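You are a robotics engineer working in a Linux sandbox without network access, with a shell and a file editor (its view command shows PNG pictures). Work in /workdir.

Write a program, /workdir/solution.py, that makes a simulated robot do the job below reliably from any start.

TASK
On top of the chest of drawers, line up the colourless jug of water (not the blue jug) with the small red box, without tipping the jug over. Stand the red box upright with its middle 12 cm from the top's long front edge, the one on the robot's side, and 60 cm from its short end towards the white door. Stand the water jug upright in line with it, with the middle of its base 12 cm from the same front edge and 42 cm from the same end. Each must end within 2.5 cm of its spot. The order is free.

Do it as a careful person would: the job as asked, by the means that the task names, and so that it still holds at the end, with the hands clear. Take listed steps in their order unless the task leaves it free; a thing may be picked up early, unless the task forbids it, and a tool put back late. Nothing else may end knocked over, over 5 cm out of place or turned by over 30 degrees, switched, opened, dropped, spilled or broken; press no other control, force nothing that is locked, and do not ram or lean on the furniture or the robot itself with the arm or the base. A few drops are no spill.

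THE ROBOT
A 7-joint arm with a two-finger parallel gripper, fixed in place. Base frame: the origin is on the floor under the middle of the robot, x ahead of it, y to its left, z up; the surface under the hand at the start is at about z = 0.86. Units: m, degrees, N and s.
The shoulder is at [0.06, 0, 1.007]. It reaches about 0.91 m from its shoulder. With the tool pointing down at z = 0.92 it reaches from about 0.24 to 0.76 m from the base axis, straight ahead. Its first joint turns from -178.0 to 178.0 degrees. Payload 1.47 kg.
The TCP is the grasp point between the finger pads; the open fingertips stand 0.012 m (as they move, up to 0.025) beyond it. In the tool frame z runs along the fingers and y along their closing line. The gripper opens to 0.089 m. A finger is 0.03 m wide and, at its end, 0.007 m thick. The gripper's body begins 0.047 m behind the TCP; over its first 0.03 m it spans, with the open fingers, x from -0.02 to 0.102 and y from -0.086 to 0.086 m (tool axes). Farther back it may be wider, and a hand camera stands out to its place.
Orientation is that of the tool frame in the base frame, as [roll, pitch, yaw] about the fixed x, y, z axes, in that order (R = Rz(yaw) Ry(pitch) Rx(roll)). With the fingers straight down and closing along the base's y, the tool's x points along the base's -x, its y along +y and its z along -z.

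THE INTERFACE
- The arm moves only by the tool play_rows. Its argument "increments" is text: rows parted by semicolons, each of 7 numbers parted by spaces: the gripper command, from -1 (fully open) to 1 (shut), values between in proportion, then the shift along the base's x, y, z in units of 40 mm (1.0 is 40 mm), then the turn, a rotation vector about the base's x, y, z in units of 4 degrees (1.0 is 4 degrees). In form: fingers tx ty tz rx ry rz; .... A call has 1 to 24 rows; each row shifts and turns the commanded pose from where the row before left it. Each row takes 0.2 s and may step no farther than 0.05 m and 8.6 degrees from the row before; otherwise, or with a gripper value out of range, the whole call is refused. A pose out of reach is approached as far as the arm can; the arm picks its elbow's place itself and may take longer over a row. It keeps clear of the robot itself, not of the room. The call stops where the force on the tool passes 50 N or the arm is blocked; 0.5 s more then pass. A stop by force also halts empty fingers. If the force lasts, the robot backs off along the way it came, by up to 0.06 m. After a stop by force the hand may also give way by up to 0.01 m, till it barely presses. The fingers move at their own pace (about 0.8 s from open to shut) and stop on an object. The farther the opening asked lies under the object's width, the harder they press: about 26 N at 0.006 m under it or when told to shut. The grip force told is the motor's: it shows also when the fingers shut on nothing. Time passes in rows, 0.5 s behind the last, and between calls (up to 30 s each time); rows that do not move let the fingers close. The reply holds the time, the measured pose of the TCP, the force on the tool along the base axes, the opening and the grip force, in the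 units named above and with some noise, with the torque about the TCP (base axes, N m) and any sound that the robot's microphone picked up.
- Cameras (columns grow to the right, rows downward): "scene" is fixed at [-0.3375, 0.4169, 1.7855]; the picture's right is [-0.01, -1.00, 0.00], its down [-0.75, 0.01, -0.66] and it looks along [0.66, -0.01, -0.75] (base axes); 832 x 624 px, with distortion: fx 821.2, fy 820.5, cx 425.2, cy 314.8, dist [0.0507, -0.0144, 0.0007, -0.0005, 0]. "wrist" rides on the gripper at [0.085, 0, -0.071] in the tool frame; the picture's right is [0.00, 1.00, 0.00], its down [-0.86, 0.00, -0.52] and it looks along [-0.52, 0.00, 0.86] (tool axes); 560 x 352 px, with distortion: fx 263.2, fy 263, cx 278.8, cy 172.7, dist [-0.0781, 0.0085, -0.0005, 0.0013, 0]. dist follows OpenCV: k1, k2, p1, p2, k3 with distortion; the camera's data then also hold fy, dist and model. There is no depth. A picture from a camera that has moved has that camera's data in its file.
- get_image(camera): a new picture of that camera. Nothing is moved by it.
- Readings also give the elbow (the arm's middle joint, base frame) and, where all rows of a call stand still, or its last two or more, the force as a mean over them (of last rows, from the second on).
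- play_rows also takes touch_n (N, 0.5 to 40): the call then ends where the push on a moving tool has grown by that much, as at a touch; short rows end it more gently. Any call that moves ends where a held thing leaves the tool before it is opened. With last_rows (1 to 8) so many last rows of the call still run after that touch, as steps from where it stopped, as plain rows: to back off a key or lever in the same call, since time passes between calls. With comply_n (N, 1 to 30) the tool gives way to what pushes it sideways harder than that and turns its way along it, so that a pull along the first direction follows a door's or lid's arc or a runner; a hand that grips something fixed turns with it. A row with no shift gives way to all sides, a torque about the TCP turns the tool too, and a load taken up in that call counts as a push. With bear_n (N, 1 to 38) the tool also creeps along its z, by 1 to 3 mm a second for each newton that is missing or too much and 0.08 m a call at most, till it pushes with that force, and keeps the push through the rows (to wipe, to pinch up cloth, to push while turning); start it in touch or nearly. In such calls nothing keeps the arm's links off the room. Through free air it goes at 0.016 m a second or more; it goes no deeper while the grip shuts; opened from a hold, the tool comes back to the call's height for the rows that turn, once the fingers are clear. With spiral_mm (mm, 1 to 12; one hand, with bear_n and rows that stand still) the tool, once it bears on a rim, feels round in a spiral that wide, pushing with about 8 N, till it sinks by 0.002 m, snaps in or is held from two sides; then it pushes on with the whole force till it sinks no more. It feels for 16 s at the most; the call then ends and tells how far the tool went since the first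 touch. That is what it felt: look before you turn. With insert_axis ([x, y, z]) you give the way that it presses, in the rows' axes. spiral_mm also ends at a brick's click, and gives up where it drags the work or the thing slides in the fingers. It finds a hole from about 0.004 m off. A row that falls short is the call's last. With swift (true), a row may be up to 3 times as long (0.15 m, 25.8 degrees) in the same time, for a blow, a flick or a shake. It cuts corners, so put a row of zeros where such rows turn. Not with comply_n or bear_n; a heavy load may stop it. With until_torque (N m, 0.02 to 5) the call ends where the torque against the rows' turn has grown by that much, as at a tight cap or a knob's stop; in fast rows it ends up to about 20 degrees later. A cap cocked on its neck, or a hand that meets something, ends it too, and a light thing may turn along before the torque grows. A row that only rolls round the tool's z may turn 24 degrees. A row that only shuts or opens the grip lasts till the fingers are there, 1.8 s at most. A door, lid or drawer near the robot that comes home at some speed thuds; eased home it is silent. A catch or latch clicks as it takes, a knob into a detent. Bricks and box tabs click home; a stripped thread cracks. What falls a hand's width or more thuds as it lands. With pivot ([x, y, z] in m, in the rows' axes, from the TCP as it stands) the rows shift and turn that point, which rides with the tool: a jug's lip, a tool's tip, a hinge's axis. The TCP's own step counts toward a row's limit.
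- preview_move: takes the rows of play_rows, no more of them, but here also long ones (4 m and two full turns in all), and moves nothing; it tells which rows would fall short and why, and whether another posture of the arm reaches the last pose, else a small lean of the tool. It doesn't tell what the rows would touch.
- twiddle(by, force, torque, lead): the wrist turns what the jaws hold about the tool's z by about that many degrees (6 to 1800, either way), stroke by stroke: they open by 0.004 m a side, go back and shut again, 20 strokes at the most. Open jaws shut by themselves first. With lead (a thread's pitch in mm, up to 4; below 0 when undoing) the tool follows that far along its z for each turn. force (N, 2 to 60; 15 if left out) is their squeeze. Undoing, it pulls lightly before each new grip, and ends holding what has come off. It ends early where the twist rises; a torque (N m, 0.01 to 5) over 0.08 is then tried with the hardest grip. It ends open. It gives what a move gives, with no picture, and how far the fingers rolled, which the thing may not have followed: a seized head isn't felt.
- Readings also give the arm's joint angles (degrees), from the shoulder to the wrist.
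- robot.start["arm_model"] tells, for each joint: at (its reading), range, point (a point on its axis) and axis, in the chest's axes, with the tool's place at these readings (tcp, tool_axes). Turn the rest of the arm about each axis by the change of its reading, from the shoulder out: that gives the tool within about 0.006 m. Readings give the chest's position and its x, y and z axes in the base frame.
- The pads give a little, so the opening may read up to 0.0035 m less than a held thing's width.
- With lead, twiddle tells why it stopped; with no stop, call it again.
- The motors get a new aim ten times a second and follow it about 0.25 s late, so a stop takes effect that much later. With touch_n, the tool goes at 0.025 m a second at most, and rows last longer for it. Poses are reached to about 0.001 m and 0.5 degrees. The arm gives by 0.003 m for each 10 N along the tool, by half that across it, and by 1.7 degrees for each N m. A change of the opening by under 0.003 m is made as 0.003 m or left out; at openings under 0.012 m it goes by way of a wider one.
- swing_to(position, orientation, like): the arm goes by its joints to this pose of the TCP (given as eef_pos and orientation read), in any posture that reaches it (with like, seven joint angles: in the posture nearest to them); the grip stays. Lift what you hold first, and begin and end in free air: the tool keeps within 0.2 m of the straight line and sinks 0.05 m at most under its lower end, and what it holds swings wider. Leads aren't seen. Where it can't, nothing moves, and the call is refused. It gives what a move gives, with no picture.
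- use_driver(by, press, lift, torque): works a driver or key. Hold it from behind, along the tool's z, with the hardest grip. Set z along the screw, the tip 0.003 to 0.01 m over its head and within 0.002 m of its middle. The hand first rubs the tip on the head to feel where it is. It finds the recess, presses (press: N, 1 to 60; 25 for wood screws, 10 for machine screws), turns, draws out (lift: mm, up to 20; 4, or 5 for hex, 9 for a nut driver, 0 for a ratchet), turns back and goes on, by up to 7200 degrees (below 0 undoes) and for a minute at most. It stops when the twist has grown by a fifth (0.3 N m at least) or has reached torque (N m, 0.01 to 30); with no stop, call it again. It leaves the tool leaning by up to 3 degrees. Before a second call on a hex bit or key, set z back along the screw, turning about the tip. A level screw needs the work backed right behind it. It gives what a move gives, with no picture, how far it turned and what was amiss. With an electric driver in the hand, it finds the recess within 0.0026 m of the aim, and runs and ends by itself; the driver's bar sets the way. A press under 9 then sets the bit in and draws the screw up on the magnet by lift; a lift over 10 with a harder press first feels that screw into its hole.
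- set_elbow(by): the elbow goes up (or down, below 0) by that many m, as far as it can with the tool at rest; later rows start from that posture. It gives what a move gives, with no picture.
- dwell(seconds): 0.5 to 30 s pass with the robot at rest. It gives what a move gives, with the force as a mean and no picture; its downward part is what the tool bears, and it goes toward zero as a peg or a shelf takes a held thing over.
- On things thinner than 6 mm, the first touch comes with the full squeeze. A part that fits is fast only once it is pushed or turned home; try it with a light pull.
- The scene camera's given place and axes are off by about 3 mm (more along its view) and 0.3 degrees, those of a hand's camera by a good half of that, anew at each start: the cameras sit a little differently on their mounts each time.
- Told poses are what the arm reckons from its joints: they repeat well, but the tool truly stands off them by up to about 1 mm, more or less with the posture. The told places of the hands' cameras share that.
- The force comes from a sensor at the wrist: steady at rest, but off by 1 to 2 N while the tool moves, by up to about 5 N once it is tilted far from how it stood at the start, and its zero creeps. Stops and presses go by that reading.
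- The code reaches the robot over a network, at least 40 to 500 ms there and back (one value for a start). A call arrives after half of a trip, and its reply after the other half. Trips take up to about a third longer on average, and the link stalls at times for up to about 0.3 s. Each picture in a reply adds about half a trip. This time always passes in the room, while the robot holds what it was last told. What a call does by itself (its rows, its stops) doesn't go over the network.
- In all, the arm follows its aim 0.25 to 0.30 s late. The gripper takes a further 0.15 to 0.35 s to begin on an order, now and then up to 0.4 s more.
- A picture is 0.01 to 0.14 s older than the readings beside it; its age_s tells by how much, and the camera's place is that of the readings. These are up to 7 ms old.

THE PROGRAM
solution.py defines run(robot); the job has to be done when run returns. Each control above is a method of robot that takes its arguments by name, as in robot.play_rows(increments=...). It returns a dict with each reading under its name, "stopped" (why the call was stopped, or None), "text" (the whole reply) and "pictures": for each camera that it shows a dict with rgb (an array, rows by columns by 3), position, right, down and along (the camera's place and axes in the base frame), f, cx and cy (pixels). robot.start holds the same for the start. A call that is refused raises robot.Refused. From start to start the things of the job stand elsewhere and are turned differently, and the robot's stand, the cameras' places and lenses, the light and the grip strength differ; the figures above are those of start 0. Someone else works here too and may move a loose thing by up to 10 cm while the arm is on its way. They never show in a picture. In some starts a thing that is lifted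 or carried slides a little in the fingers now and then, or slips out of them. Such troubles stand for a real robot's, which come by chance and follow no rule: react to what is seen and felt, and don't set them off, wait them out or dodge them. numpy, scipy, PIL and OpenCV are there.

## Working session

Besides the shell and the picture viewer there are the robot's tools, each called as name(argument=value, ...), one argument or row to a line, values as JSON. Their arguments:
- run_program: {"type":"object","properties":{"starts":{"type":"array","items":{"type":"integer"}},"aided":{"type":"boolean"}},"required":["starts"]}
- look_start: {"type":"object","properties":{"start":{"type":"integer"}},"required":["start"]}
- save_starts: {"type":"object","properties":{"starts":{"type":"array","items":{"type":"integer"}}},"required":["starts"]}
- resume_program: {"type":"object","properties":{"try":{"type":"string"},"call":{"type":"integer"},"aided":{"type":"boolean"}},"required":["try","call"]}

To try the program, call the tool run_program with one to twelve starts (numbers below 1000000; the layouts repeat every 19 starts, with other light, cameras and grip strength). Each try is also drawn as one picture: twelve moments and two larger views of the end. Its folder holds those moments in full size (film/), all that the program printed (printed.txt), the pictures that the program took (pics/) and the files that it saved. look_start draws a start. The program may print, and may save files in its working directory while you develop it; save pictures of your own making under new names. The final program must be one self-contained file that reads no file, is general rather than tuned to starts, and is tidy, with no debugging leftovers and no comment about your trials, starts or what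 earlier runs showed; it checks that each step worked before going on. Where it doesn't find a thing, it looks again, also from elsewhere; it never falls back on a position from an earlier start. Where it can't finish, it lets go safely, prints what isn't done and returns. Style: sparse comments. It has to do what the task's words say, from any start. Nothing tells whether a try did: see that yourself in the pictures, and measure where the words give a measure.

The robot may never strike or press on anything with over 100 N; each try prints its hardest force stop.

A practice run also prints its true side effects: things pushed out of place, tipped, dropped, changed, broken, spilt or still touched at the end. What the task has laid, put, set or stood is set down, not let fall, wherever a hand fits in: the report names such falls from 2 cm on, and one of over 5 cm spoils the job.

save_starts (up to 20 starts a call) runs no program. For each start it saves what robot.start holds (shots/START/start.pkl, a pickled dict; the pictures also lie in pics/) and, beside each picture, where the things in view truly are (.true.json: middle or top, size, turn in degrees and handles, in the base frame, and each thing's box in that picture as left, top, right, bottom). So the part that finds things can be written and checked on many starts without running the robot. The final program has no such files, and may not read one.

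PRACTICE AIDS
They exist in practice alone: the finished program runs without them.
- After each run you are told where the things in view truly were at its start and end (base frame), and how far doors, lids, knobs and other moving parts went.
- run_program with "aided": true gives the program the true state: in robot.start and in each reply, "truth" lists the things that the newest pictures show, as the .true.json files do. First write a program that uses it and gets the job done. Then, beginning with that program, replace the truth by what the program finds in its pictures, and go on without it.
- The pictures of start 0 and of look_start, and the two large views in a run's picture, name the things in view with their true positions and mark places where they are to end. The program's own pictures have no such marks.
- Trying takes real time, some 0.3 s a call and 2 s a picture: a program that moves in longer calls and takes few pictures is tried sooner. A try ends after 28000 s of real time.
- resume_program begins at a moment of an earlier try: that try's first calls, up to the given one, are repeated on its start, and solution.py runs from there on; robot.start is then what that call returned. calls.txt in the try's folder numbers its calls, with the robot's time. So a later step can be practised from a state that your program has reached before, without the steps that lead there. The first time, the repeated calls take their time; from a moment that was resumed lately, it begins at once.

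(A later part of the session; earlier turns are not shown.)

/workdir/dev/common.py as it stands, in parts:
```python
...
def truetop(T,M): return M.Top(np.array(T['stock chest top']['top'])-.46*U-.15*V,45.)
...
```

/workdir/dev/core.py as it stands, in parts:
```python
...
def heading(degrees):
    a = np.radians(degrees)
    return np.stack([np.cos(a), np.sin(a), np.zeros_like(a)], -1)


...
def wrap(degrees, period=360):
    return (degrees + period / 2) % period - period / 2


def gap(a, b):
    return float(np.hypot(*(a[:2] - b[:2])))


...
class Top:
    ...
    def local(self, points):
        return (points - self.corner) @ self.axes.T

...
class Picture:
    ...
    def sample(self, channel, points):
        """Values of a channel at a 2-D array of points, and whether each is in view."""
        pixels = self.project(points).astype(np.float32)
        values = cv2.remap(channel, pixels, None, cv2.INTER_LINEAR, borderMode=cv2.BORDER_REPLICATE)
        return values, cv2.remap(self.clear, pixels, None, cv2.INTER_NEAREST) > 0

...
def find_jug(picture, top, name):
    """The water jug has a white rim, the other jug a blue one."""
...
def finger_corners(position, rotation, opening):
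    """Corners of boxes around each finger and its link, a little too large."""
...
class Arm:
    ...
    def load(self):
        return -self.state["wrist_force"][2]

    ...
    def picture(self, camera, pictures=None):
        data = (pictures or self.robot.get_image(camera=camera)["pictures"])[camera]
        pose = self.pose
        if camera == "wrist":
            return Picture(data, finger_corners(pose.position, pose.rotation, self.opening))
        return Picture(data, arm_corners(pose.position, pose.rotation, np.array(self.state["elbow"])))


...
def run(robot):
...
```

run_program(
  starts=[5010,5011,5012,5013,5014,5015,5016,5017,5018,5019,5020,5021],
)

```text
start 5010: the program ran to its end; ended at 94 s after 52 calls; force stops 0; side effects: none; picture: runs/021_start5010/film.png
truly, at the start (base frame, m): red ring box middle [0.151, 0.576, 0.873], turned 69.0 degrees; stock chest top top [0.332, 0.403, 0.86], turned 45.0 degrees; water jug middle [0.568, 0.167, 0.928], turned -55.0 degrees; wire drawer middle [0.538, 0.194, 0.78], slid to 0.0 (shut 0.0, open 0.26); jug of bath detergent middle [0.711, 0.264, 0.928], turned -45.0 degrees; signets drawer middle [0.331, 0.401, 0.78], slid to 0.0 (shut 0.0, open 0.26); tools drawer middle [0.538, 0.194, 0.683], slid to 0.0 (shut 0.0, open 0.26)
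truly, at the end (base frame, m): red ring box middle [0.207, 0.482, 0.873], turned 69.0 degrees; stock chest top top [0.332, 0.403, 0.86], turned 45.0 degrees; water jug middle [0.348, 0.34, 0.928], turned -54.0 degrees; red ring box lid middle [0.207, 0.482, 0.89], turned to -0.0 degrees (shut 0.0, open 100.0)
truly, parts that move: wire drawer slides from 0 (shut) to 260 (open) mm: 0 at the start, 0 to 0 on the way, 0 at the end; signets drawer slides from 0 (shut) to 260 (open) mm: 0 at the start, 0 to 0 on the way, 0 at the end; tools drawer slides from 0 (shut) to 260 (open) mm: 0 at the start, 0 to 0 on the way, 0 at the end; red ring box lid turns from 0 (shut) to 100 (open) degrees: -0 at the start, -0 to -0 on the way, -0 at the end
Done: the red box stands 0.2 cm from its spot.
Done: the water jug stands 0.3 cm from its spot.

start 5011: the program ran to its end; ended at 79 s after 51 calls; force stops 0; side effects: none; picture: runs/021_start5011/film.png
truly, at the start (base frame, m): red ring box middle [0.097, 0.595, 0.873], turned 173.0 degrees; stock chest top top [0.297, 0.438, 0.86], turned 45.0 degrees; water jug middle [0.445, 0.465, 0.928], turned -55.0 degrees; red ring box lid middle [0.097, 0.595, 0.89], turned to -0.0 degrees (shut 0.0, open 100.0); signets drawer middle [0.295, 0.437, 0.78], slid to 0.0 (shut 0.0, open 0.26)
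truly, at the end (base frame, m): red ring box middle [0.172, 0.516, 0.873], turned 172.0 degrees; stock chest top top [0.297, 0.438, 0.86], turned 45.0 degrees; water jug middle [0.313, 0.371, 0.928], turned -56.0 degrees; red ring box lid middle [0.172, 0.516, 0.89], turned to -0.0 degrees (shut 0.0, open 100.0)
truly, parts that move: red ring box lid turns from 0 (shut) to 100 (open) degrees: -0 at the start, -0 to -0 on the way, -0 at the end; signets drawer slides from 0 (shut) to 260 (open) mm: 0 at the start, 0 to 0 on the way, 0 at the end; wire drawer slides from 0 (shut) to 260 (open) mm: 0 at the start, 0 to 0 on the way, 0 at the end
Done: the red box stands 0.2 cm from its spot.
Done: the water jug stands 0.1 cm from its spot.

start 5012: the program ran to its end; ended at 128 s after 77 calls; force stops 0; side effects: none; picture: runs/021_start5012/film.png
truly, at the start (base frame, m): red ring box middle [0.142, 0.584, 0.873], turned -22.0 degrees; stock chest top top [0.297, 0.438, 0.86], turned 45.0 degrees; water jug middle [0.429, 0.416, 0.928], turned -55.0 degrees; wire drawer middle [0.502, 0.23, 0.78], slid to 0.0 (shut 0.0, open 0.26); jug of bath detergent middle [0.658, 0.262, 0.928], turned -45.0 degrees
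truly, at the end (base frame, m): red ring box middle [0.174, 0.516, 0.873], turned -23.0 degrees; stock chest top top [0.297, 0.438, 0.86], turned 45.0 degrees; water jug middle [0.315, 0.374, 0.928], turned -50.0 degrees; red ring box lid middle [0.174, 0.516, 0.89], turned to -0.0 degrees (shut 0.0, open 100.0); signets drawer middle [0.295, 0.437, 0.78], slid to 0.0 (shut 0.0, open 0.26); finished drawer middle [0.088, 0.644, 0.78], slid to 0.0 (shut 0.0, open 0.26)
truly, parts that move: wire drawer slides from 0 (shut) to 260 (open) mm: 0 at the start, 0 to 0 on the way, 0 at the end; signets drawer slides from 0 (shut) to 260 (open) mm: 0 at the start, 0 to 0 on the way, 0 at the end; red ring box lid turns from 0 (shut) to 100 (open) degrees: -0 at the start, -0 to -0 on the way, -0 at the end; finished drawer slides from 0 (shut) to 260 (open) mm: 0 at the start, 0 to 0 on the way, 0 at the end; sheet drawer slides from 0 (shut) to 260 (open) mm: 0 at the start, 0 to 0 on the way, 0 at the end; stones drawer slides from 0 (shut) to 260 (open) mm: 0 at the start, 0 to 0 on the way, 0 at the end; scrap drawer slides from 0 (shut) to 260 (open) mm: 0 at the start, 0 to 0 on the way, 0 at the end; orders drawer slides from 0 (shut) to 260 (open) mm: 0 at the start, 0 to 0 on the way, 0 at the end
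Moving the red box: it is no longer where it was.
Moving the water jug: stopped in row 13: the force on the tool changed by as much as was asked; the commanded pose now lies on the row's line, as far along as the tool got.
Done: the red box stands 0.1 cm from its spot.
Done: the water jug stands 0.1 cm from its spot.

start 5013: the program ran to its end; ended at 95 s after 52 calls; force stops 0; side effects: none; picture: runs/021_start5013/film.png
truly, at the start (base frame, m): red ring box middle [0.159, 0.611, 0.873], turned -141.0 degrees; stock chest top top [0.332, 0.474, 0.86], turned 45.0 degrees; water jug middle [0.511, 0.286, 0.928], turned -55.0 degrees; red ring box lid middle [0.159, 0.611, 0.89], turned to -0.0 degrees (shut 0.0, open 100.0)
truly, at the end (base frame, m): red ring box middle [0.206, 0.549, 0.873], turned -141.0 degrees; stock chest top top [0.332, 0.474, 0.86], turned 45.0 degrees; water jug middle [0.345, 0.406, 0.928], turned -57.0 degrees; red ring box lid middle [0.207, 0.549, 0.89], turned to -0.0 degrees (shut 0.0, open 100.0); signets drawer middle [0.331, 0.472, 0.78], slid to 0.0 (shut 0.0, open 0.26); finished drawer middle [0.124, 0.679, 0.78], slid to 0.0 (shut 0.0, open 0.26)
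truly, parts that move: red ring box lid turns from 0 (shut) to 100 (open) degrees: -0 at the start, -0 to -0 on the way, -0 at the end; wire drawer slides from 0 (shut) to 260 (open) mm: 0 at the start, 0 to 0 on the way, 0 at the end; signets drawer slides from 0 (shut) to 260 (open) mm: 0 at the start, 0 to 0 on the way, 0 at the end; finished drawer slides from 0 (shut) to 260 (open) mm: 0 at the start, 0 to 0 on the way, 0 at the end; sheet drawer slides from 0 (shut) to 260 (open) mm: 0 at the start, 0 to 0 on the way, 0 at the end; stones drawer slides from 0 (shut) to 260 (open) mm: 0 at the start, 0 to 0 on the way, 0 at the end; scrap drawer slides from 0 (shut) to 260 (open) mm: 0 at the start, 0 to 0 on the way, 0 at the end; orders drawer slides from 0 (shut) to 260 (open) mm: 0 at the start, 0 to 0 on the way, 0 at the end
Done: the red box stands 0.2 cm from its spot.
Done: the water jug stands 0.1 cm from its spot.

start 5014: the program ran to its end; ended at 127 s after 74 calls; force stops 0; side effects: none; picture: runs/021_start5014/film.png
truly, at the start (base frame, m): red ring box middle [0.096, 0.523, 0.873], turned 162.0 degrees; stock chest top top [0.297, 0.368, 0.86], turned 45.0 degrees; water jug middle [0.582, 0.09, 0.928], turned -55.0 degrees; wire drawer middle [0.502, 0.159, 0.78], slid to 0.0 (shut 0.0, open 0.26); jug of bath detergent middle [0.704, 0.201, 0.928], turned -45.0 degrees
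truly, at the end (base frame, m): red ring box middle [0.172, 0.446, 0.873], turned 162.0 degrees; stock chest top top [0.297, 0.368, 0.86], turned 45.0 degrees; water jug middle [0.314, 0.303, 0.928], turned -54.0 degrees; red ring box lid middle [0.172, 0.446, 0.89], turned to 0.0 degrees (shut 0.0, open 100.0)
truly, parts that move: wire drawer slides from 0 (shut) to 260 (open) mm: 0 at the start, 0 to 0 on the way, 0 at the end; red ring box lid turns from 0 (shut) to 100 (open) degrees: -0 at the start, -0 to -0 on the way, 0 at the end
Moving the water jug: stopped in row 7: the force on the tool changed by as much as was asked; the commanded pose now lies on the row's line, as far along as the tool got.
Done: the red box stands 0.2 cm from its spot.
Done: the water jug stands 0.2 cm from its spot.

start 5015: the program ran to its end; ended at 113 s after 64 calls; force stops 0; side effects: none; picture: runs/021_start5015/film.png
truly, at the start (base frame, m): red ring box middle [0.204, 0.543, 0.873], turned 56.0 degrees; stock chest top top [0.368, 0.368, 0.86], turned 45.0 degrees; water jug middle [0.48, 0.178, 0.928], turned -55.0 degrees; red ring box lid middle [0.204, 0.543, 0.89], turned to -0.0 degrees (shut 0.0, open 100.0); signets drawer middle [0.366, 0.366, 0.78], slid to 0.0 (shut 0.0, open 0.26); stones drawer middle [0.366, 0.366, 0.683], slid to 0.0 (shut 0.0, open 0.26)
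truly, at the end (base frame, m): red ring box middle [0.25, 0.445, 0.873], turned 55.0 degrees; stock chest top top [0.368, 0.368, 0.86], turned 45.0 degrees; water jug middle [0.387, 0.3, 0.928], turned -58.0 degrees; red ring box lid middle [0.25, 0.444, 0.89], turned to -0.0 degrees (shut 0.0, open 100.0)
truly, parts that move: red ring box lid turns from 0 (shut) to 100 (open) degrees: -0 at the start, -0 to -0 on the way, -0 at the end; signets drawer slides from 0 (shut) to 260 (open) mm: 0 at the start, 0 to 0 on the way, 0 at the end; stones drawer slides from 0 (shut) to 260 (open) mm: 0 at the start, 0 to 0 on the way, 0 at the end; wire drawer slides from 0 (shut) to 260 (open) mm: 0 at the start, 0 to 0 on the way, 0 at the end
Moving the red box: it is not between the fingers.
Done: the red box stands 0.5 cm from its spot.
Done: the water jug stands 0.3 cm from its spot.

start 5016: the program ran to its end; ended at 234 s after 147 calls; force stops 0; side effects: none; picture: runs/021_start5016/film.png
truly, at the start (base frame, m): red ring box middle [0.132, 0.518, 0.873], turned 45.0 degrees; stock chest top top [0.297, 0.368, 0.86], turned 45.0 degrees; water jug middle [0.59, 0.087, 0.928], turned -55.0 degrees; signets drawer middle [0.295, 0.366, 0.78], slid to 0.0 (shut 0.0, open 0.26); red ring box lid middle [0.132, 0.518, 0.89], turned to -0.0 degrees (shut 0.0, open 100.0); wire drawer middle [0.502, 0.159, 0.78], slid to 0.0 (shut 0.0, open 0.26); jug of bath detergent middle [0.705, 0.2, 0.928], turned -45.0 degrees; stones drawer middle [0.295, 0.366, 0.683], slid to 0.0 (shut 0.0, open 0.26)
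truly, at the end (base frame, m): red ring box middle [0.172, 0.446, 0.873], turned 45.0 degrees; stock chest top top [0.297, 0.368, 0.86], turned 45.0 degrees; water jug middle [0.311, 0.301, 0.928], turned -55.0 degrees; red ring box lid middle [0.172, 0.446, 0.89], turned to -0.0 degrees (shut 0.0, open 100.0); signets drawer middle [0.295, 0.366, 0.78], slid to 0.0 (shut 0.0, open 0.26); finished drawer middle [0.088, 0.573, 0.78], slid to 0.0 (shut 0.0, open 0.26)
truly, parts that move: signets drawer slides from 0 (shut) to 260 (open) mm: 0 at the start, 0 to 0 on the way, 0 at the end; red ring box lid turns from 0 (shut) to 100 (open) degrees: -0 at the start, -0 to -0 on the way, -0 at the end; wire drawer slides from 0 (shut) to 260 (open) mm: 0 at the start, 0 to 0 on the way, 0 at the end; stones drawer slides from 0 (shut) to 260 (open) mm: 0 at the start, 0 to 0 on the way, 0 at the end; finished drawer slides from 0 (shut) to 260 (open) mm: 0 at the start, 0 to 0 on the way, 0 at the end; sheet drawer slides from 0 (shut) to 260 (open) mm: 0 at the start, 0 to 0 on the way, 0 at the end; scrap drawer slides from 0 (shut) to 260 (open) mm: 0 at the start, 0 to 0 on the way, 0 at the end; orders drawer slides from 0 (shut) to 260 (open) mm: 0 at the start, 0 to 0 on the way, 0 at the end
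Moving the water jug: no clear view of the water jug.
Moving the water jug: no clear view of the water jug.
Moving the water jug: no clear view of the water jug.
Moving the water jug: no clear view of the water jug.
Moving the water jug: no clear view of the water jug.
Moving the water jug: no clear view of the water jug.
Moving the water jug: no clear view of the water jug.
Moving the water jug: no clear view of the water jug.
Done: the red box stands 0.2 cm from its spot.
Done: the water jug stands 0.2 cm from its spot.

start 5017: the program ran to its end; ended at 85 s after 50 calls; force stops 0; side effects: none; picture: runs/021_start5017/film.png
truly, at the start (base frame, m): red ring box middle [0.146, 0.513, 0.873], turned -154.0 degrees; stock chest top top [0.297, 0.368, 0.86], turned 45.0 degrees; water jug middle [0.46, 0.14, 0.928], turned -55.0 degrees; red ring box lid middle [0.147, 0.513, 0.89], turned to -0.0 degrees (shut 0.0, open 100.0); finished drawer middle [0.088, 0.573, 0.78], slid to 0.0 (shut 0.0, open 0.26); signets drawer middle [0.295, 0.366, 0.78], slid to 0.0 (shut 0.0, open 0.26)
truly, at the end (base frame, m): red ring box middle [0.175, 0.445, 0.873], turned -154.0 degrees; stock chest top top [0.297, 0.368, 0.86], turned 45.0 degrees; water jug middle [0.313, 0.3, 0.928], turned -54.0 degrees; red ring box lid middle [0.175, 0.445, 0.89], turned to -0.0 degrees (shut 0.0, open 100.0); signets drawer middle [0.295, 0.366, 0.78], slid to 0.0 (shut 0.0, open 0.26); finished drawer middle [0.088, 0.573, 0.78], slid to 0.0 (shut 0.0, open 0.26)
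truly, parts that move: red ring box lid turns from 0 (shut) to 100 (open) degrees: -0 at the start, -0 to -0 on the way, -0 at the end; finished drawer slides from 0 (shut) to 260 (open) mm: 0 at the start, 0 to 0 on the way, 0 at the end; signets drawer slides from 0 (shut) to 260 (open) mm: 0 at the start, 0 to 0 on the way, 0 at the end; wire drawer slides from 0 (shut) to 260 (open) mm: 0 at the start, 0 to 0 on the way, 0 at the end; sheet drawer slides from 0 (shut) to 260 (open) mm: 0 at the start, 0 to 0 on the way, 0 at the end; stones drawer slides from 0 (shut) to 260 (open) mm: 0 at the start, 0 to 0 on the way, 0 at the end; tools drawer slides from 0 (shut) to 260 (open) mm: 0 at the start, 0 to 0 on the way, 0 at the end
Done: the red box stands 0.1 cm from its spot.
Done: the water jug stands 0.1 cm from its spot.

start 5018: the program ran to its end; ended at 75 s after 50 calls; force stops 0; side effects: none; picture: runs/021_start5018/film.png
truly, at the start (base frame, m): red ring box middle [0.143, 0.567, 0.873], turned 0.0 degrees; stock chest top top [0.332, 0.403, 0.86], turned 45.0 degrees; water jug middle [0.51, 0.333, 0.928], turned -55.0 degrees; jug of bath detergent middle [0.743, 0.232, 0.928], turned -45.0 degrees
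truly, at the end (base frame, m): red ring box middle [0.207, 0.481, 0.873], turned 0.0 degrees; stock chest top top [0.332, 0.403, 0.86], turned 45.0 degrees; water jug middle [0.349, 0.336, 0.928], turned -55.0 degrees; red ring box lid middle [0.207, 0.481, 0.89], turned to 0.0 degrees (shut 0.0, open 100.0)
truly, parts that move: red ring box lid turns from 0 (shut) to 100 (open) degrees: -0 at the start, -0 to -0 on the way, 0 at the end
Done: the red box stands 0.2 cm from its spot.
Done: the water jug stands 0.1 cm from its spot.

start 5019: the program ran to its end; ended at 86 s after 48 calls; force stops 0; side effects: none; picture: runs/021_start5019/film.png
truly, at the start (base frame, m): red ring box middle [0.151, 0.546, 0.873], turned -15.0 degrees; stock chest top top [0.332, 0.403, 0.86], turned 45.0 degrees; water jug middle [0.475, 0.273, 0.928], turned -55.0 degrees; red ring box lid middle [0.151, 0.546, 0.89], turned to -0.0 degrees (shut 0.0, open 100.0); finished drawer middle [0.124, 0.608, 0.78], slid to 0.0 (shut 0.0, open 0.26); sheet drawer middle [0.124, 0.608, 0.683], slid to 0.0 (shut 0.0, open 0.26)
truly, at the end (base frame, m): red ring box middle [0.21, 0.48, 0.873], turned -15.0 degrees; stock chest top top [0.332, 0.403, 0.86], turned 45.0 degrees; water jug middle [0.349, 0.338, 0.928], turned -55.0 degrees; red ring box lid middle [0.209, 0.48, 0.89], turned to -0.0 degrees (shut 0.0, open 100.0); signets drawer middle [0.331, 0.401, 0.78], slid to 0.0 (shut 0.0, open 0.26); finished drawer middle [0.124, 0.608, 0.78], slid to 0.0 (shut 0.0, open 0.26)
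truly, parts that move: red ring box lid turns from 0 (shut) to 100 (open) degrees: -0 at the start, -0 to -0 on the way, -0 at the end; finished drawer slides from 0 (shut) to 260 (open) mm: 0 at the start, 0 to 0 on the way, 0 at the end; sheet drawer slides from 0 (shut) to 260 (open) mm: 0 at the start, 0 to 0 on the way, 0 at the end; wire drawer slides from 0 (shut) to 260 (open) mm: 0 at the start, 0 to 0 on the way, 0 at the end; signets drawer slides from 0 (shut) to 260 (open) mm: 0 at the start, 0 to 0 on the way, 0 at the end; stones drawer slides from 0 (shut) to 260 (open) mm: 0 at the start, 0 to 0 on the way, 0 at the end; scrap drawer slides from 0 (shut) to 260 (open) mm: 0 at the start, 0 to 0 on the way, 0 at the end; orders drawer slides from 0 (shut) to 260 (open) mm: 0 at the start, 0 to 0 on the way, 0 at the end
Done: the red box stands 0.0 cm from its spot.
Done: the water jug stands 0.2 cm from its spot.

start 5020: the program ran to its end; ended at 109 s after 52 calls; force stops 0; side effects: none; picture: runs/021_start5020/film.png
truly, at the start (base frame, m): red ring box middle [0.081, 0.529, 0.873], turned 53.0 degrees; stock chest top top [0.297, 0.368, 0.86], turned 45.0 degrees; water jug middle [0.526, 0.123, 0.928], turned -55.0 degrees; jug of bath detergent middle [0.671, 0.204, 0.928], turned -45.0 degrees; signets drawer middle [0.295, 0.366, 0.78], slid to 0.0 (shut 0.0, open 0.26)
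truly, at the end (base frame, m): red ring box middle [0.172, 0.447, 0.873], turned 53.0 degrees; stock chest top top [0.297, 0.368, 0.86], turned 45.0 degrees; water jug middle [0.315, 0.3, 0.928], turned -54.0 degrees; red ring box lid middle [0.172, 0.447, 0.89], turned to 0.0 degrees (shut 0.0, open 100.0); signets drawer middle [0.295, 0.366, 0.78], slid to 0.0 (shut 0.0, open 0.26); finished drawer middle [0.088, 0.573, 0.78], slid to 0.0 (shut 0.0, open 0.26)
truly, parts that move: signets drawer slides from 0 (shut) to 260 (open) mm: 0 at the start, 0 to 0 on the way, 0 at the end; red ring box lid turns from 0 (shut) to 100 (open) degrees: -0 at the start, -0 to -0 on the way, 0 at the end; finished drawer slides from 0 (shut) to 260 (open) mm: 0 at the start, 0 to 0 on the way, 0 at the end
Done: the red box stands 0.4 cm from its spot.
Done: the water jug stands 0.1 cm from its spot.

start 5021: the program ran to its end; ended at 86 s after 52 calls; force stops 0; side effects: none; picture: runs/021_start5021/film.png
truly, at the start (base frame, m): red ring box middle [0.061, 0.553, 0.873], turned 90.0 degrees; stock chest top top [0.262, 0.403, 0.86], turned 45.0 degrees; water jug middle [0.5, 0.216, 0.928], turned -55.0 degrees; jug of bath detergent middle [0.664, 0.268, 0.928], turned -45.0 degrees; signets drawer middle [0.26, 0.401, 0.78], slid to 0.0 (shut 0.0, open 0.26)
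truly, at the end (base frame, m): red ring box middle [0.137, 0.481, 0.873], turned 89.0 degrees; stock chest top top [0.262, 0.403, 0.86], turned 45.0 degrees; water jug middle [0.276, 0.338, 0.928], turned -56.0 degrees; red ring box lid middle [0.137, 0.481, 0.89], turned to -0.0 degrees (shut 0.0, open 100.0); signets drawer middle [0.26, 0.401, 0.78], slid to 0.0 (shut 0.0, open 0.26); finished drawer middle [0.053, 0.608, 0.78], slid to 0.0 (shut 0.0, open 0.26)
truly, parts that move: signets drawer slides from 0 (shut) to 260 (open) mm: 0 at the start, 0 to 0 on the way, 0 at the end; red ring box lid turns from 0 (shut) to 100 (open) degrees: -0 at the start, -0 to -0 on the way, -0 at the end; finished drawer slides from 0 (shut) to 260 (open) mm: 0 at the start, 0 to 0 on the way, 0 at the end
Done: the red box stands 0.1 cm from its spot.
Done: the water jug stands 0.1 cm from its spot.
```

```bash
cd /workdir/dev; cat > raw.py <<'E'
from common import *
def rawpics(run,M,opening=.089):
    for f in sorted(glob.glob(f'{run}/pics/*_wrist.json')):
        d=json.load(open(f));d['rgb']=cv2.imread(f[:-5]+'.png')[:,:,::-1]
        ax=np.array([d['right'],d['down'],d['along']]);tool=np.array([[0,1,0],[-.857,0,-.515],[-.515,0,.857]])
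        R=M.Rotation.from_matrix(ax.T@tool);p=np.array(d['position'])-R.apply([.085,0,-.071])
        yield int(os.path.basename(f)[:3]),p,R,M.Picture(d,M.finger_corners(p,R,opening)),d['rgb']
E
cat > t_5016.py <<'E'
from raw import *
import core as M
_,T=load(5016%19);top=truetop(T,M);ims=[]
for n,p,R,pic,rgb in rawpics('../runs/021_start5016',M):
    j=M.find_jug(pic,top,M.JUG)
    print(n,p.round(3),R.as_euler('xyz',degrees=True).round(),j)
    if n<50 and np.hypot(p[0]-.58,p[1]-.1)<.08:
        im=rgb[:,:,::-1].copy();cv2.putText(im,str(n),(5,20),0,.7,(0,0,255),2);ims.append(im)
ims=ims[:6]+[0*ims[0]]*(6-len(ims[:6]))
cv2.imwrite('z.png',np.vstack([np.hstack(ims[i:i+2]) for i in (0,2,4)]))
E
python3 t_5016.py | head -60
```

```text
0 [0.352 0.3   1.103] [-180.    0.  180.] None
2 [0.524 0.141 1.14 ] [180.   0. 135.] Thing(base=array([0.5778, 0.1044, 0.86  ]), turn=np.float64(-54.0), turn_seen=False)
5 [0.353 0.312 1.19 ] [-180.  -10.  135.] Thing(base=array([0.578 , 0.1027, 0.86  ]), turn=np.float64(144.0), turn_seen=False)
7 [0.184 0.481 1.18 ] [180. -20. 135.] None
9 [0.132 0.519 1.062] [-180.   -0.  135.] None
14 [0.132 0.519 0.951] [-180.   -0. -136.] None
17 [0.13  0.518 0.89 ] [ 180.    0. -135.] None
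20 [0.13  0.518 0.89 ] [ 180.    0. -135.] None
22 [0.131 0.519 0.905] [ 180.    0. -135.] None
25 [0.171 0.445 0.904] [ 180.    0. -135.] None
31 [0.201 0.419 1.163] [180.   0. 135.] None
34 [0.576 0.104 1.097] [-180.    0.  135.] Thing(base=array([0.5783, 0.105 , 0.86  ]), turn=np.float64(-57.0), turn_seen=True)
35 [0.575 0.104 1.097] [-180.    0.  135.] Thing(base=array([0.5783, 0.1049, 0.86  ]), turn=np.float64(-57.0), turn_seen=True)
37 [0.578 0.105 1.097] [180.   0.  90.] Thing(base=array([0.5788, 0.1039, 0.86  ]), turn=np.float64(21.0), turn_seen=False)
40 [0.579 0.104 1.098] [180.   0.  45.] Thing(base=array([0.5795, 0.103 , 0.86  ]), turn=np.float64(-15.0), turn_seen=False)
42 [0.581 0.103 1.098] [-180.   -0.  135.] Thing(base=array([0.5782, 0.1045, 0.86  ]), turn=np.float64(-57.0), turn_seen=True)
45 [0.201 0.418 1.163] [-180.    0.  135.] None
47 [0.579 0.105 1.096] [-180.    0.  135.] Thing(base=array([0.5781, 0.1046, 0.86  ]), turn=np.float64(-57.0), turn_seen=True)
48 [0.578 0.105 1.097] [-180.    0.  135.] Thing(base=array([0.5784, 0.1049, 0.86  ]), turn=np.float64(-57.0), turn_seen=True)
51 [0.577 0.105 1.097] [180.   0.  90.] Thing(base=array([0.579 , 0.1038, 0.86  ]), turn=np.float64(21.0), turn_seen=False)
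53 [0.579 0.105 1.098] [-180.    0.   45.] Thing(base=array([0.5795, 0.1034, 0.86  ]), turn=np.float64(-15.0), turn_seen=False)
56 [0.581 0.104 1.097] [-180.    0.  135.] Thing(base=array([0.5783, 0.105 , 0.86  ]), turn=np.float64(-57.0), turn_seen=True)
58 [0.2   0.418 1.162] [-180.    0.  135.] None
61 [0.578 0.104 1.098] [180.   0. 135.] Thing(base=array([0.5783, 0.1048, 0.86  ]), turn=np.float64(-57.0), turn_seen=True)
62 [0.578 0.105 1.098] [180.   0. 135.] Thing(base=array([0.5783, 0.1048, 0.86  ]), turn=np.float64(-57.0), turn_seen=True)
64 [0.578 0.105 1.097] [-180.    0.   90.] Thing(base=array([0.5789, 0.1039, 0.86  ]), turn=np.float64(21.0), turn_seen=False)
67 [0.579 0.105 1.097] [-180.    0.   45.] Thing(base=array([0.5795, 0.1034, 0.86  ]), turn=np.float64(-15.0), turn_seen=False)
69 [0.581 0.103 1.097] [180.  -0. 135.] Thing(base=array([0.5782, 0.1049, 0.86  ]), turn=np.float64(-57.0), turn_seen=True)
72 [0.201 0.419 1.162] [180.   0. 135.] None
74 [0.579 0.104 1.097] [-179.    0.  135.] Thing(base=array([0.5779, 0.1045, 0.86  ]), turn=np.float64(-57.0), turn_seen=True)
75 [0.578 0.104 1.097] [-179.    0.  135.] Thing(base=array([0.5783, 0.1048, 0.86  ]), turn=np.float64(-57.0), turn_seen=True)
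78 [0.578 0.105 1.097] [-180.   -0.   90.] Thing(base=array([0.579 , 0.1042, 0.86  ]), turn=np.float64(21.0), turn_seen=False)
80 [0.579 0.105 1.097] [180.   0.  45.] Thing(base=array([0.5796, 0.1035, 0.86  ]), turn=np.float64(-15.0), turn_seen=False)
83 [0.581 0.103 1.097] [-180.    0.  135.] Thing(base=array([0.578 , 0.1045, 0.86  ]), turn=np.float64(-57.0), turn_seen=True)
85 [0.2   0.42  1.162] [-180.    0.  135.] None
88 [0.578 0.104 1.097] [180.   0. 135.] Thing(base=array([0.5781, 0.1045, 0.86  ]), turn=np.float64(-57.0), turn_seen=True)
89 [0.578 0.104 1.097] [180.   0. 135.] Thing(base=array([0.578 , 0.1046, 0.86  ]), turn=np.float64(-57.0), turn_seen=True)
91 [0.577 0.105 1.097] [180.  -0.  90.] Thing(base=array([0.5789, 0.1043, 0.86  ]), turn=np.float64(21.0), turn_seen=False)
93 [0.58  0.105 1.097] [180.   0.  45.] Thing(base=array([0.5796, 0.1034, 0.86  ]), turn=np.float64(-15.0), turn_seen=False)
96 [0.581 0.104 1.097] [180.   0. 135.] Thing(base=array([0.5779, 0.1048, 0.86  ]), turn=np.float64(-57.0), turn_seen=True)
98 [0.2   0.418 1.162] [180.   0. 135.] None
101 [0.578 0.105 1.097] [-180.    0.  135.] Thing(base=array([0.5781, 0.1051, 0.86  ]), turn=np.float64(-57.0), turn_seen=True)
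102 [0.578 0.105 1.097] [-180.    0.  135.] Thing(base=array([0.578 , 0.1048, 0.86  ]), turn=np.float64(-57.0), turn_seen=True)
104 [0.578 0.106 1.098] [-180.    0.   90.] Thing(base=array([0.579, 0.104, 0.86 ]), turn=np.float64(21.0), turn_seen=False)
106 [0.58  0.105 1.098] [-180.    0.   45.] Thing(base=array([0.5794, 0.1034, 0.86  ]), turn=np.float64(-15.0), turn_seen=False)
109 [0.581 0.105 1.098] [-180.    0.  135.] Thing(base=array([0.5783, 0.1048, 0.86  ]), turn=np.float64(-57.0), turn_seen=True)
111 [0.2   0.417 1.163] [180.  -0. 135.] None
114 [0.579 0.104 1.097] [-180.   -0.  135.] Thing(base=array([0.578 , 0.1047, 0.86  ]), turn=np.float64(-57.0), turn_seen=True)
115 [0.578 0.104 1.097] [-180.   -0.  135.] Thing(base=array([0.5782, 0.1049, 0.86  ]), turn=np.float64(-57.0), turn_seen=True)
117 [0.577 0.106 1.097] [180.   0.  90.] Thing(base=array([0.5788, 0.1041, 0.86  ]), turn=np.float64(21.0), turn_seen=False)
119 [0.579 0.104 1.098] [-180.    0.   45.] Thing(base=array([0.5793, 0.1032, 0.86  ]), turn=np.float64(-15.0), turn_seen=False)
122 [0.58  0.104 1.098] [180.   0. 135.] Thing(base=array([0.5782, 0.1049, 0.86  ]), turn=np.float64(-57.0), turn_seen=True)
124 [0.2   0.419 1.163] [-180.    0.  135.] None
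126 [0.578 0.104 1.097] [-180.   -0.  135.] Thing(base=array([0.578 , 0.1045, 0.86  ]), turn=np.float64(-57.0), turn_seen=True)
127 [0.578 0.105 1.097] [-180.   -0.  135.] Thing(base=array([0.5781, 0.1051, 0.86  ]), turn=np.float64(-57.0), turn_seen=True)
130 [0.577 0.106 1.097] [180.   0.  90.] Thing(base=array([0.5788, 0.1041, 0.86  ]), turn=np.float64(21.0), turn_seen=False)
132 [0.579 0.105 1.097] [-180.    0.   45.] Thing(base=array([0.5797, 0.1034, 0.86  ]), turn=np.float64(-15.0), turn_seen=False)
134 [0.581 0.104 1.097] [180.   0. 135.] Thing(base=array([0.5782, 0.1049, 0.86  ]), turn=np.float64(-57.0), turn_seen=True)
137 [0.201 0.419 1.162] [-180.    0.  135.] None
139 [0.579 0.104 1.098] [-180.   -0.  135.] Thing(base=array([0.5779, 0.1045, 0.86  ]), turn=np.float64(-57.0), turn_seen=True)
```

View /workdir/dev/z.png

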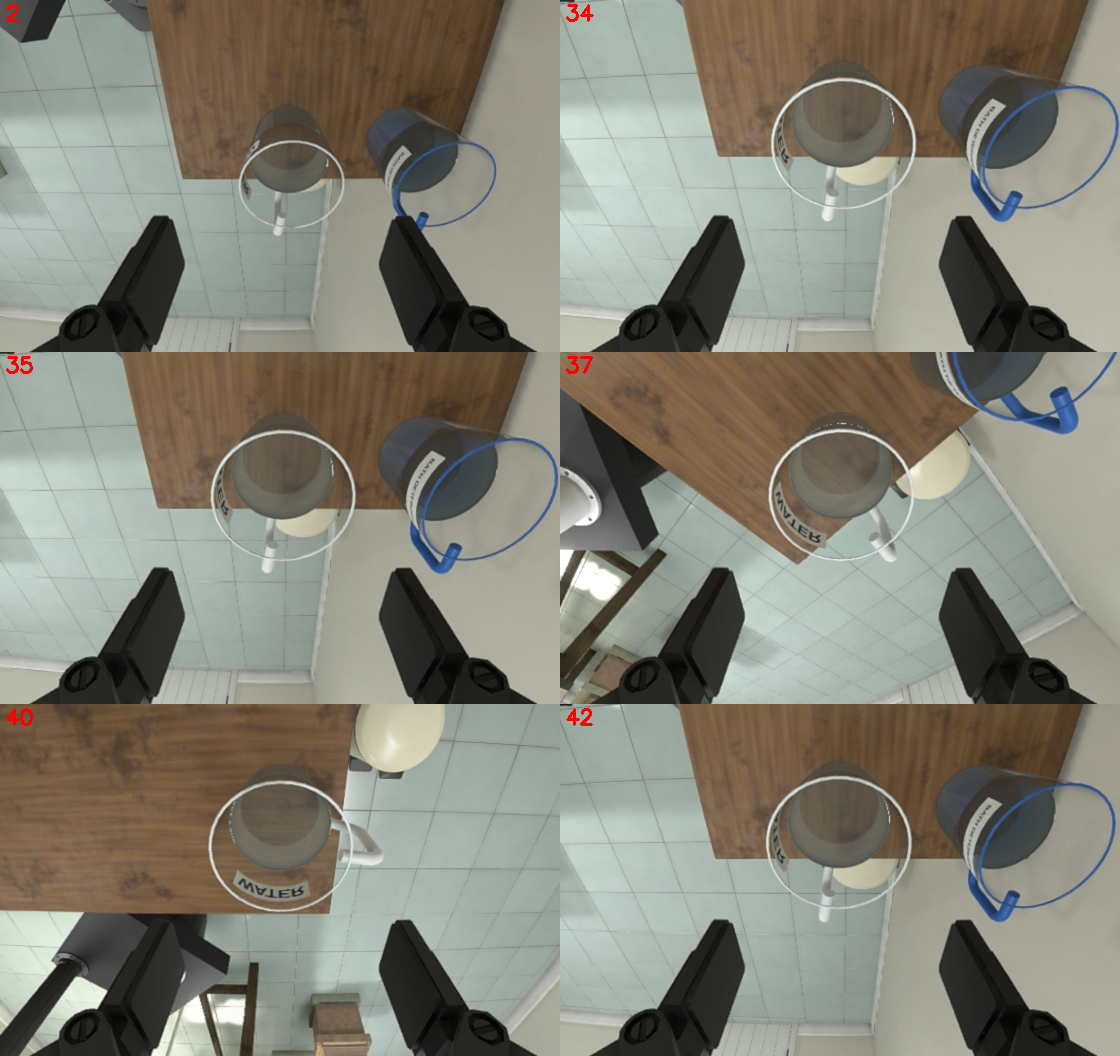

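```bash
cd /workdir/dev; cat > t_h2.py <<'E'
from raw import *
import core as M,sys
from multiprocessing import Pool
def prof(picture,channel,rim,w=0.011):
    turns = np.arange(0.0, 360, 3)
    out = np.array([0.058, 0.065, 0.072, 0.079, 0.084, 0.085, 0.085, 0.085, 0.085])[:, None]
    down = np.array([0.012, 0.012, 0.012, 0.014, 0.022, 0.032, 0.042, 0.052, 0.062])[:, None]
    line = rim + M.heading(turns)[:, None] * out - down * M.UP
    sight = line - picture.origin
    across = np.cross(np.gradient(line, axis=1), sight)
    across *= w / np.linalg.norm(across, axis=-1, keepdims=True)
    vals, seen = zip(*(picture.sample(channel, line + side * across) for side in (0, 1, -1)))
    return np.array(vals),np.all(seen,axis=0)
def one(run):
    _,T=load(int(run.split('start')[1])%19);top=truetop(T,M);out=[]
    for n,p,R,pic,rgb in rawpics(run,M):
        j=M.find_jug(pic,top,M.JUG)
        if j is None or p[2]<1.03: continue
        rim=j.base+M.RIM_HEIGHT*M.UP
        out.append(dict(run=run[8:],n=n,p=p,e=R.as_euler('xyz',degrees=True),base=j.base,u=top.local(j.base),prof=[prof(pic,c,rim) for c in (pic.red,pic.green,pic.blue)]))
    return out
if __name__=='__main__':
    runs=[r for r in sorted(glob.glob('../runs/0*')) if r[8:11] in ('009','010','011','012','017','018','020','021')]
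    with Pool(8) as P: D=sum(P.map(one,runs),[])
    pickle.dump(D,open('h2.pkl','wb'));print(len(D))
E
time python3 t_h2.py; cat > t_h3.py <<'E'
from common import *
import core as M
D=pickle.load(open('h2.pkl','rb'));turns=np.arange(0.,360,3)
def old(d):
    (m,l,r),seen=d['prof'][0];return (np.clip(m-(l+r)/2,-.2,.6)*seen).mean(1)
def mk(f):
    def g(d):
        c=np.array([v[0]-(v[1]+v[2])/2 for v,_ in d['prof']]);return (f(c,d)*d['prof'][0][1]).mean(1)
    return g
def both(d):
    (m,l,r),seen=d['prof'][0];return (np.clip(np.minimum(m-l,m-r),-.1,.3)*seen).mean(1)
F=dict(old=old,clip3=mk(lambda c,d:np.clip(c[0],-.2,.3)),clip2=mk(lambda c,d:np.clip(c[0],-.2,.2)),mx=mk(lambda c,d:np.clip(c.max(0),-.2,.6)),both=both)
for name,f in F.items():
    R=[]
    for d in D:
        s=f(d);t=turns[s.argmax()];rv=s[abs(M.wrap(turns-t))>20].max()
        R.append((abs(M.wrap(t+55))<15,s.max(),s.max()/max(rv,1e-3),M.gap(d['p'],d['base'])<.02 and d['p'][2]>1.08,d['u'][0]))
    R=np.array(R,float);ok=R[:,0]>0;ab=R[:,3]>0
    print(name,'right',ok.mean().round(3),'above',ab.sum(),ok[ab].mean().round(3))
    print('  right&above score',np.percentile(R[ok&ab,1],[0,5,25,50]),'ratio',np.percentile(R[ok&ab,2],[0,5,25,50]))
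    print('  wrong score',np.percentile(R[~ok,1],[50,90,99,100]),'ratio',np.percentile(R[~ok,2],[50,90,99,100]))
    if name=='old':
        for d,r in zip(D,R):
            if r[3] and r[1]<.36 and (d['run']!='021_start5016' or d['n']<45): print('     ',d['run'],d['n'],d['e'].round(),r)
E
python3 t_h3.py
```

```text
438
old right 0.863 above 128 0.852
  right&above score [0.1155 0.2494 0.2776 0.3843] ratio [1.0094 2.1759 2.6438 3.426 ]
  wrong score [0.1546 0.2594 0.3246 0.3858] ratio [1.1661 1.7899 4.0976 7.0472]
      009_start4 35 [-180.    0.  135.] [1.     0.2776 2.3617 1.     0.1443]
      010_start13 2 [-180.   -0.  135.] [1.     0.2806 4.1907 1.     0.1487]
      010_start13 30 [-180.    0.  135.] [1.     0.2803 3.5309 1.     0.1484]
      010_start17 36 [180.   0. 135.] [1.     0.2422 2.7809 1.     0.0821]
      011_start131 34 [-180.    0.  135.] [1.     0.2456 2.6357 1.     0.0804]
      011_start169 34 [-180.    0.  135.] [1.     0.2892 3.1899 1.     0.0834]
      011_start169 37 [-180.    0.  135.] [1.     0.3056 3.4005 1.     0.0836]
      011_start169 39 [180.   0.  90.] [1.     0.1581 1.0841 1.     0.0832]
      011_start169 42 [-180.   -0.   45.] [1.     0.1155 1.0094 1.     0.0818]
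      011_start169 44 [180.   0. 135.] [1.     0.3328 3.9954 1.     0.0836]
      012_start108 2 [-180.    0.  135.] [1.     0.3356 3.9916 1.     0.1467]
      012_start108 37 [-180.    0.  135.] [1.     0.2927 3.426  1.     0.1466]
      017_start5001 49 [180.   0. 135.] [1.     0.2886 2.2427 1.     0.1473]
      020_start169 38 [180.   0. 135.] [1.     0.2876 2.1522 1.     0.0828]
      020_start169 41 [180.   0. 135.] [1.     0.3182 3.3995 1.     0.0827]
      020_start169 43 [-180.    0.   90.] [1.     0.2101 1.3069 1.     0.0831]
      020_start169 46 [-180.    0.   45.] [0.     0.103  1.1987 1.     0.0828]
      020_start169 48 [180.   0. 135.] [1.     0.2995 3.0831 1.     0.0833]
      020_start175 39 [180.   0. 135.] [1.     0.2804 2.1131 1.     0.1424]
      021_start5010 2 [180.   0. 135.] [1.     0.3291 4.4827 1.     0.1471]
      021_start5010 37 [-180.    0.  135.] [1.     0.2959 3.8687 1.     0.1471]
      021_start5014 37 [-180.    0.  135.] [1.     0.2487 2.6933 1.     0.0822]
      021_start5014 62 [-180.    0.  135.] [1.     0.2602 2.9171 1.     0.101 ]
      021_start5016 34 [-180.    0.  135.] [1.     0.2601 2.1551 1.     0.0751]
      021_start5016 35 [-180.    0.  135.] [1.     0.2632 2.207  1.     0.0751]
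      021_start5016 37 [180.   0.  90.] [0.     0.1628 1.1028 1.     0.074 ]
      021_start5016 40 [180.   0.  45.] [0.     0.0954 1.0929 1.     0.0729]
      021_start5016 42 [-180.   -0.  135.] [1.     0.2807 3.1744 1.     0.0749]
      021_start5021 0 [ 180.    0. -180.] [1.     0.3331 2.9105 1.     0.1791]
clip3 right 0.854 above 128 0.844
  right&above score [0.1287 0.2355 0.259  0.2727] ratio [1.0383 1.8845 2.3196 2.9605]
  wrong score [0.1305 0.1601 0.2103 0.2381] ratio [1.2107 1.7626 2.9558 4.3484]
clip2 right 0.836 above 128 0.836
  right&above score [0.1181 0.1768 0.1899 0.1984] ratio [1.0627 1.5503 1.8999 2.2988]
  wrong score [0.1038 0.1253 0.1708 0.177 ] ratio [1.2355 1.7694 2.5849 3.2327]
mx right 0.815 above 128 0.828
  right&above score [0.243  0.2542 0.2837 0.5001] ratio [1.0806 1.1371 1.4611 2.2409]
  wrong score [0.2389 0.3083 0.3811 0.486 ] ratio [1.1745 1.4022 2.3316 3.481 ]
both right 0.936 above 128 1.0
  right&above score [0.0485 0.0693 0.2265 0.248 ] ratio [1.4576 2.8503 4.5863 6.3104]
  wrong score [0.0683 0.1047 0.199  0.2257] ratio [1.494  2.7218 5.9413 7.0086]
real	0m25.374s
user	0m43.914s
sys	0m4.729s
```

```bash
cd /workdir/dev; cat >> t_h3.py <<'E'
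print('----')
for d in D:
    s=both(d);t=turns[s.argmax()];rv=s[abs(M.wrap(turns-t))>20].max();ok=abs(M.wrap(t+55))<15;ab=M.gap(d['p'],d['base'])<.02 and d['p'][2]>1.08
    so=old(d)
    if not ok or (ab and s.max()<.13 and (d['run']!='021_start5016' or d['n']<45)): print('ok   ' if ok else 'WRONG',d['run'],d['n'],d['e'].round(),'above' if ab else 'off %.2f z %.2f'%(M.gap(d['p'],d['base']),d['p'][2]),'u %.2f'%d['u'][0],M.wrap(t),'%.3f %.1f'%(s.max(),s.max()/max(rv,1e-3)),'old',M.wrap(turns[so.argmax()]),'%.2f'%so.max())
E
python3 t_h3.py | sed -n '/----/,$p'
```

```text
----
WRONG 009_start7 7 [-180.  -20.  135.] off 0.21 z 1.18 u 0.44 -72.0 0.066 1.2 old 153.0 0.10
WRONG 009_start7 10 [-180.    0.  135.] off 0.24 z 1.06 u 0.44 -75.0 0.057 1.6 old -72.0 0.09
WRONG 010_start11 0 [-180.    0.  180.] off 0.25 z 1.12 u 0.26 27.0 0.064 2.7 old 174.0 0.14
WRONG 010_start14 67 [-180.   -0.  135.] off 0.19 z 1.06 u 0.42 -90.0 0.082 1.1 old 165.0 0.11
WRONG 010_start17 0 [-180.    0.  180.] off 0.17 z 1.14 u 0.08 150.0 0.062 1.4 old 57.0 0.18
WRONG 010_start17 5 [-180.  -10.  135.] off 0.30 z 1.19 u 0.09 144.0 0.086 3.1 old 144.0 0.14
WRONG 010_start9 7 [-180.  -20.  135.] off 0.22 z 1.18 u 0.40 153.0 0.080 1.6 old 174.0 0.10
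WRONG 011_start121 7 [180. -20. 135.] off 0.21 z 1.17 u 0.44 153.0 0.087 1.3 old 153.0 0.12
WRONG 011_start153 104 [177.   0. 135.] off 0.05 z 1.04 u 0.27 -105.0 0.050 1.6 old -108.0 0.22
WRONG 011_start153 129 [180.   0. 135.] off 0.14 z 1.16 u 0.42 -39.0 0.226 7.0 old -39.0 0.39
WRONG 011_start159 7 [180. -20. 135.] off 0.20 z 1.18 u 0.43 -72.0 0.060 1.4 old -57.0 0.11
WRONG 011_start159 10 [-180.    0.  135.] off 0.24 z 1.06 u 0.43 -72.0 0.056 1.3 old 9.0 0.16
WRONG 011_start169 5 [180. -10. 135.] off 0.29 z 1.19 u 0.09 144.0 0.103 2.0 old 144.0 0.16
ok    011_start169 39 [180.   0.  90.] above u 0.08 -57.0 0.107 4.9 old -57.0 0.16
ok    011_start169 42 [-180.   -0.   45.] above u 0.08 -54.0 0.084 2.7 old -54.0 0.12
WRONG 012_start100 5 [180. -10. 135.] off 0.21 z 1.19 u 0.18 150.0 0.127 1.1 old -57.0 0.20
WRONG 012_start102 9 [180.   0. 135.] off 0.24 z 1.06 u 0.44 -75.0 0.056 1.6 old -180.0 0.09
WRONG 012_start104 7 [-180.  -20.  135.] off 0.22 z 1.18 u 0.40 150.0 0.068 1.1 old 150.0 0.10
WRONG 012_start108 34 [180.   0. 135.] off 0.42 z 1.16 u 0.15 162.0 0.057 1.8 old 147.0 0.09
WRONG 017_start5001 46 [180.   0. 135.] off 0.42 z 1.16 u 0.15 147.0 0.028 1.1 old 99.0 0.09
WRONG 017_start5003 0 [180.   0. 180.] off 0.45 z 1.17 u 0.37 12.0 0.068 2.8 old 21.0 0.08
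WRONG 017_start5004 8 [180. -20. 135.] off 0.21 z 1.17 u 0.43 153.0 0.070 1.1 old -57.0 0.12
WRONG 017_start5004 12 [-180.   -0.  135.] off 0.25 z 1.06 u 0.43 -171.0 0.056 1.0 old 168.0 0.13
WRONG 017_start5004 24 [-180.    0.  135.] off 0.22 z 1.06 u 0.43 -174.0 0.056 1.0 old -57.0 0.15
WRONG 017_start5006 8 [-180.  -20.  134.] off 0.23 z 1.17 u 0.40 150.0 0.109 1.6 old 132.0 0.14
WRONG 020_start169 7 [-180.  -10.  135.] off 0.30 z 1.19 u 0.08 144.0 0.099 2.2 old 144.0 0.17
ok    020_start169 46 [-180.    0.   45.] above u 0.08 -54.0 0.049 1.5 old -12.0 0.10
WRONG 021_start5010 0 [-180.    0.  180.] off 0.19 z 1.09 u 0.15 -141.0 0.080 1.4 old 6.0 0.18
WRONG 021_start5014 5 [-180.  -10.  135.] off 0.30 z 1.19 u 0.08 144.0 0.088 1.6 old 144.0 0.14
WRONG 021_start5016 5 [-180.  -10.  135.] off 0.31 z 1.19 u 0.07 147.0 0.076 2.5 old 144.0 0.13
ok    021_start5016 37 [180.   0.  90.] above u 0.07 -57.0 0.094 3.8 old 21.0 0.16
ok    021_start5016 40 [180.   0.  45.] above u 0.07 -54.0 0.070 4.3 old -15.0 0.10
WRONG 021_start5020 35 [-180.   -0.  135.] off 0.42 z 1.16 u 0.14 174.0 0.059 1.0 old 96.0 0.11
```

```bash
cd /workdir/dev; cat >> t_h3.py <<'E'
print('====')
R=[]
for d in D:
    s=both(d);t=turns[s.argmax()];rv=s[abs(M.wrap(turns-t))>20].max();ab=M.gap(d['p'],d['base'])<.02 and d['p'][2]>1.08
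    if ab and abs(d['e'][2]-135)<3 and (d['run']!='021_start5016' or d['n']<45): R.append((s.max(),s.max()/max(rv,1e-3),d['u'][0],M.wrap(t)))
R=np.array(R);print(len(R));print(R[np.argsort(R[:,0])][:14]);print(R[np.argsort(R[:,1])][:6])
E
python3 t_h3.py | sed -n '/====/,$p'; cat t_handle.py
```

```text
====
81
[[  0.1754   7.8272   0.1487 -54.    ]
 [  0.2066   3.7406   0.0821 -54.    ]
 [  0.2087   9.3303   0.172  -54.    ]
 [  0.2121   3.4229   0.0804 -57.    ]
 [  0.2182   5.7646   0.3452 -54.    ]
 [  0.2192   3.5747   0.0834 -57.    ]
 [  0.2215   5.0901   0.0828 -54.    ]
 [  0.2243   6.9132   0.2049 -54.    ]
 [  0.2248   7.6947   0.101  -54.    ]
 [  0.2271   9.5419   0.2673 -54.    ]
 [  0.2273   3.8201   0.0822 -54.    ]
 [  0.2274   4.5273   0.3638 -54.    ]
 [  0.2306   6.9648   0.1484 -54.    ]
 [  0.2307   2.3291   0.2618 -54.    ]]
[[  0.2307   2.3291   0.2618 -54.    ]
 [  0.2784   2.8015   0.262  -54.    ]
 [  0.272    3.142    0.2604 -54.    ]
 [  0.2121   3.4229   0.0804 -57.    ]
 [  0.2192   3.5747   0.0834 -57.    ]
 [  0.2429   3.728    0.2237 -54.    ]]
from common import *
import core as M,sys
bad=[]
for run in sorted(sum([glob.glob('../runs/'+a+'*') for a in sys.argv[1:]],[])):
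    L=open(run+'/trace.txt').read().split('\n')
    tl=[l for l in L if 'TOP' in l][0].replace('[',' ').replace(']',' ').split()[1:]
    top=M.Top(np.array(tl[:3],float),float(tl[3]))
    o=[]
    for e,P,rgb in runpics(run,M):
        if e['state']['gripper_width']<0.03 or 'water jug' not in e['truth']: continue
        t=M.find_jug(P,top,M.JUG)
        if t is None: continue
        tj=e['truth']['water jug']
        if M.gap(t.base,jugbase(tj))>0.02: o.append('POS!');continue
        d=M.wrap(t.turn-tj['yaw'])
        o.append(('%d'%d)+('' if t.turn_seen else '?'))
        if abs(d)>12 and t.turn_seen: bad.append(e['file'])
    print(run[8:],' '.join(o))
print(bad)
```

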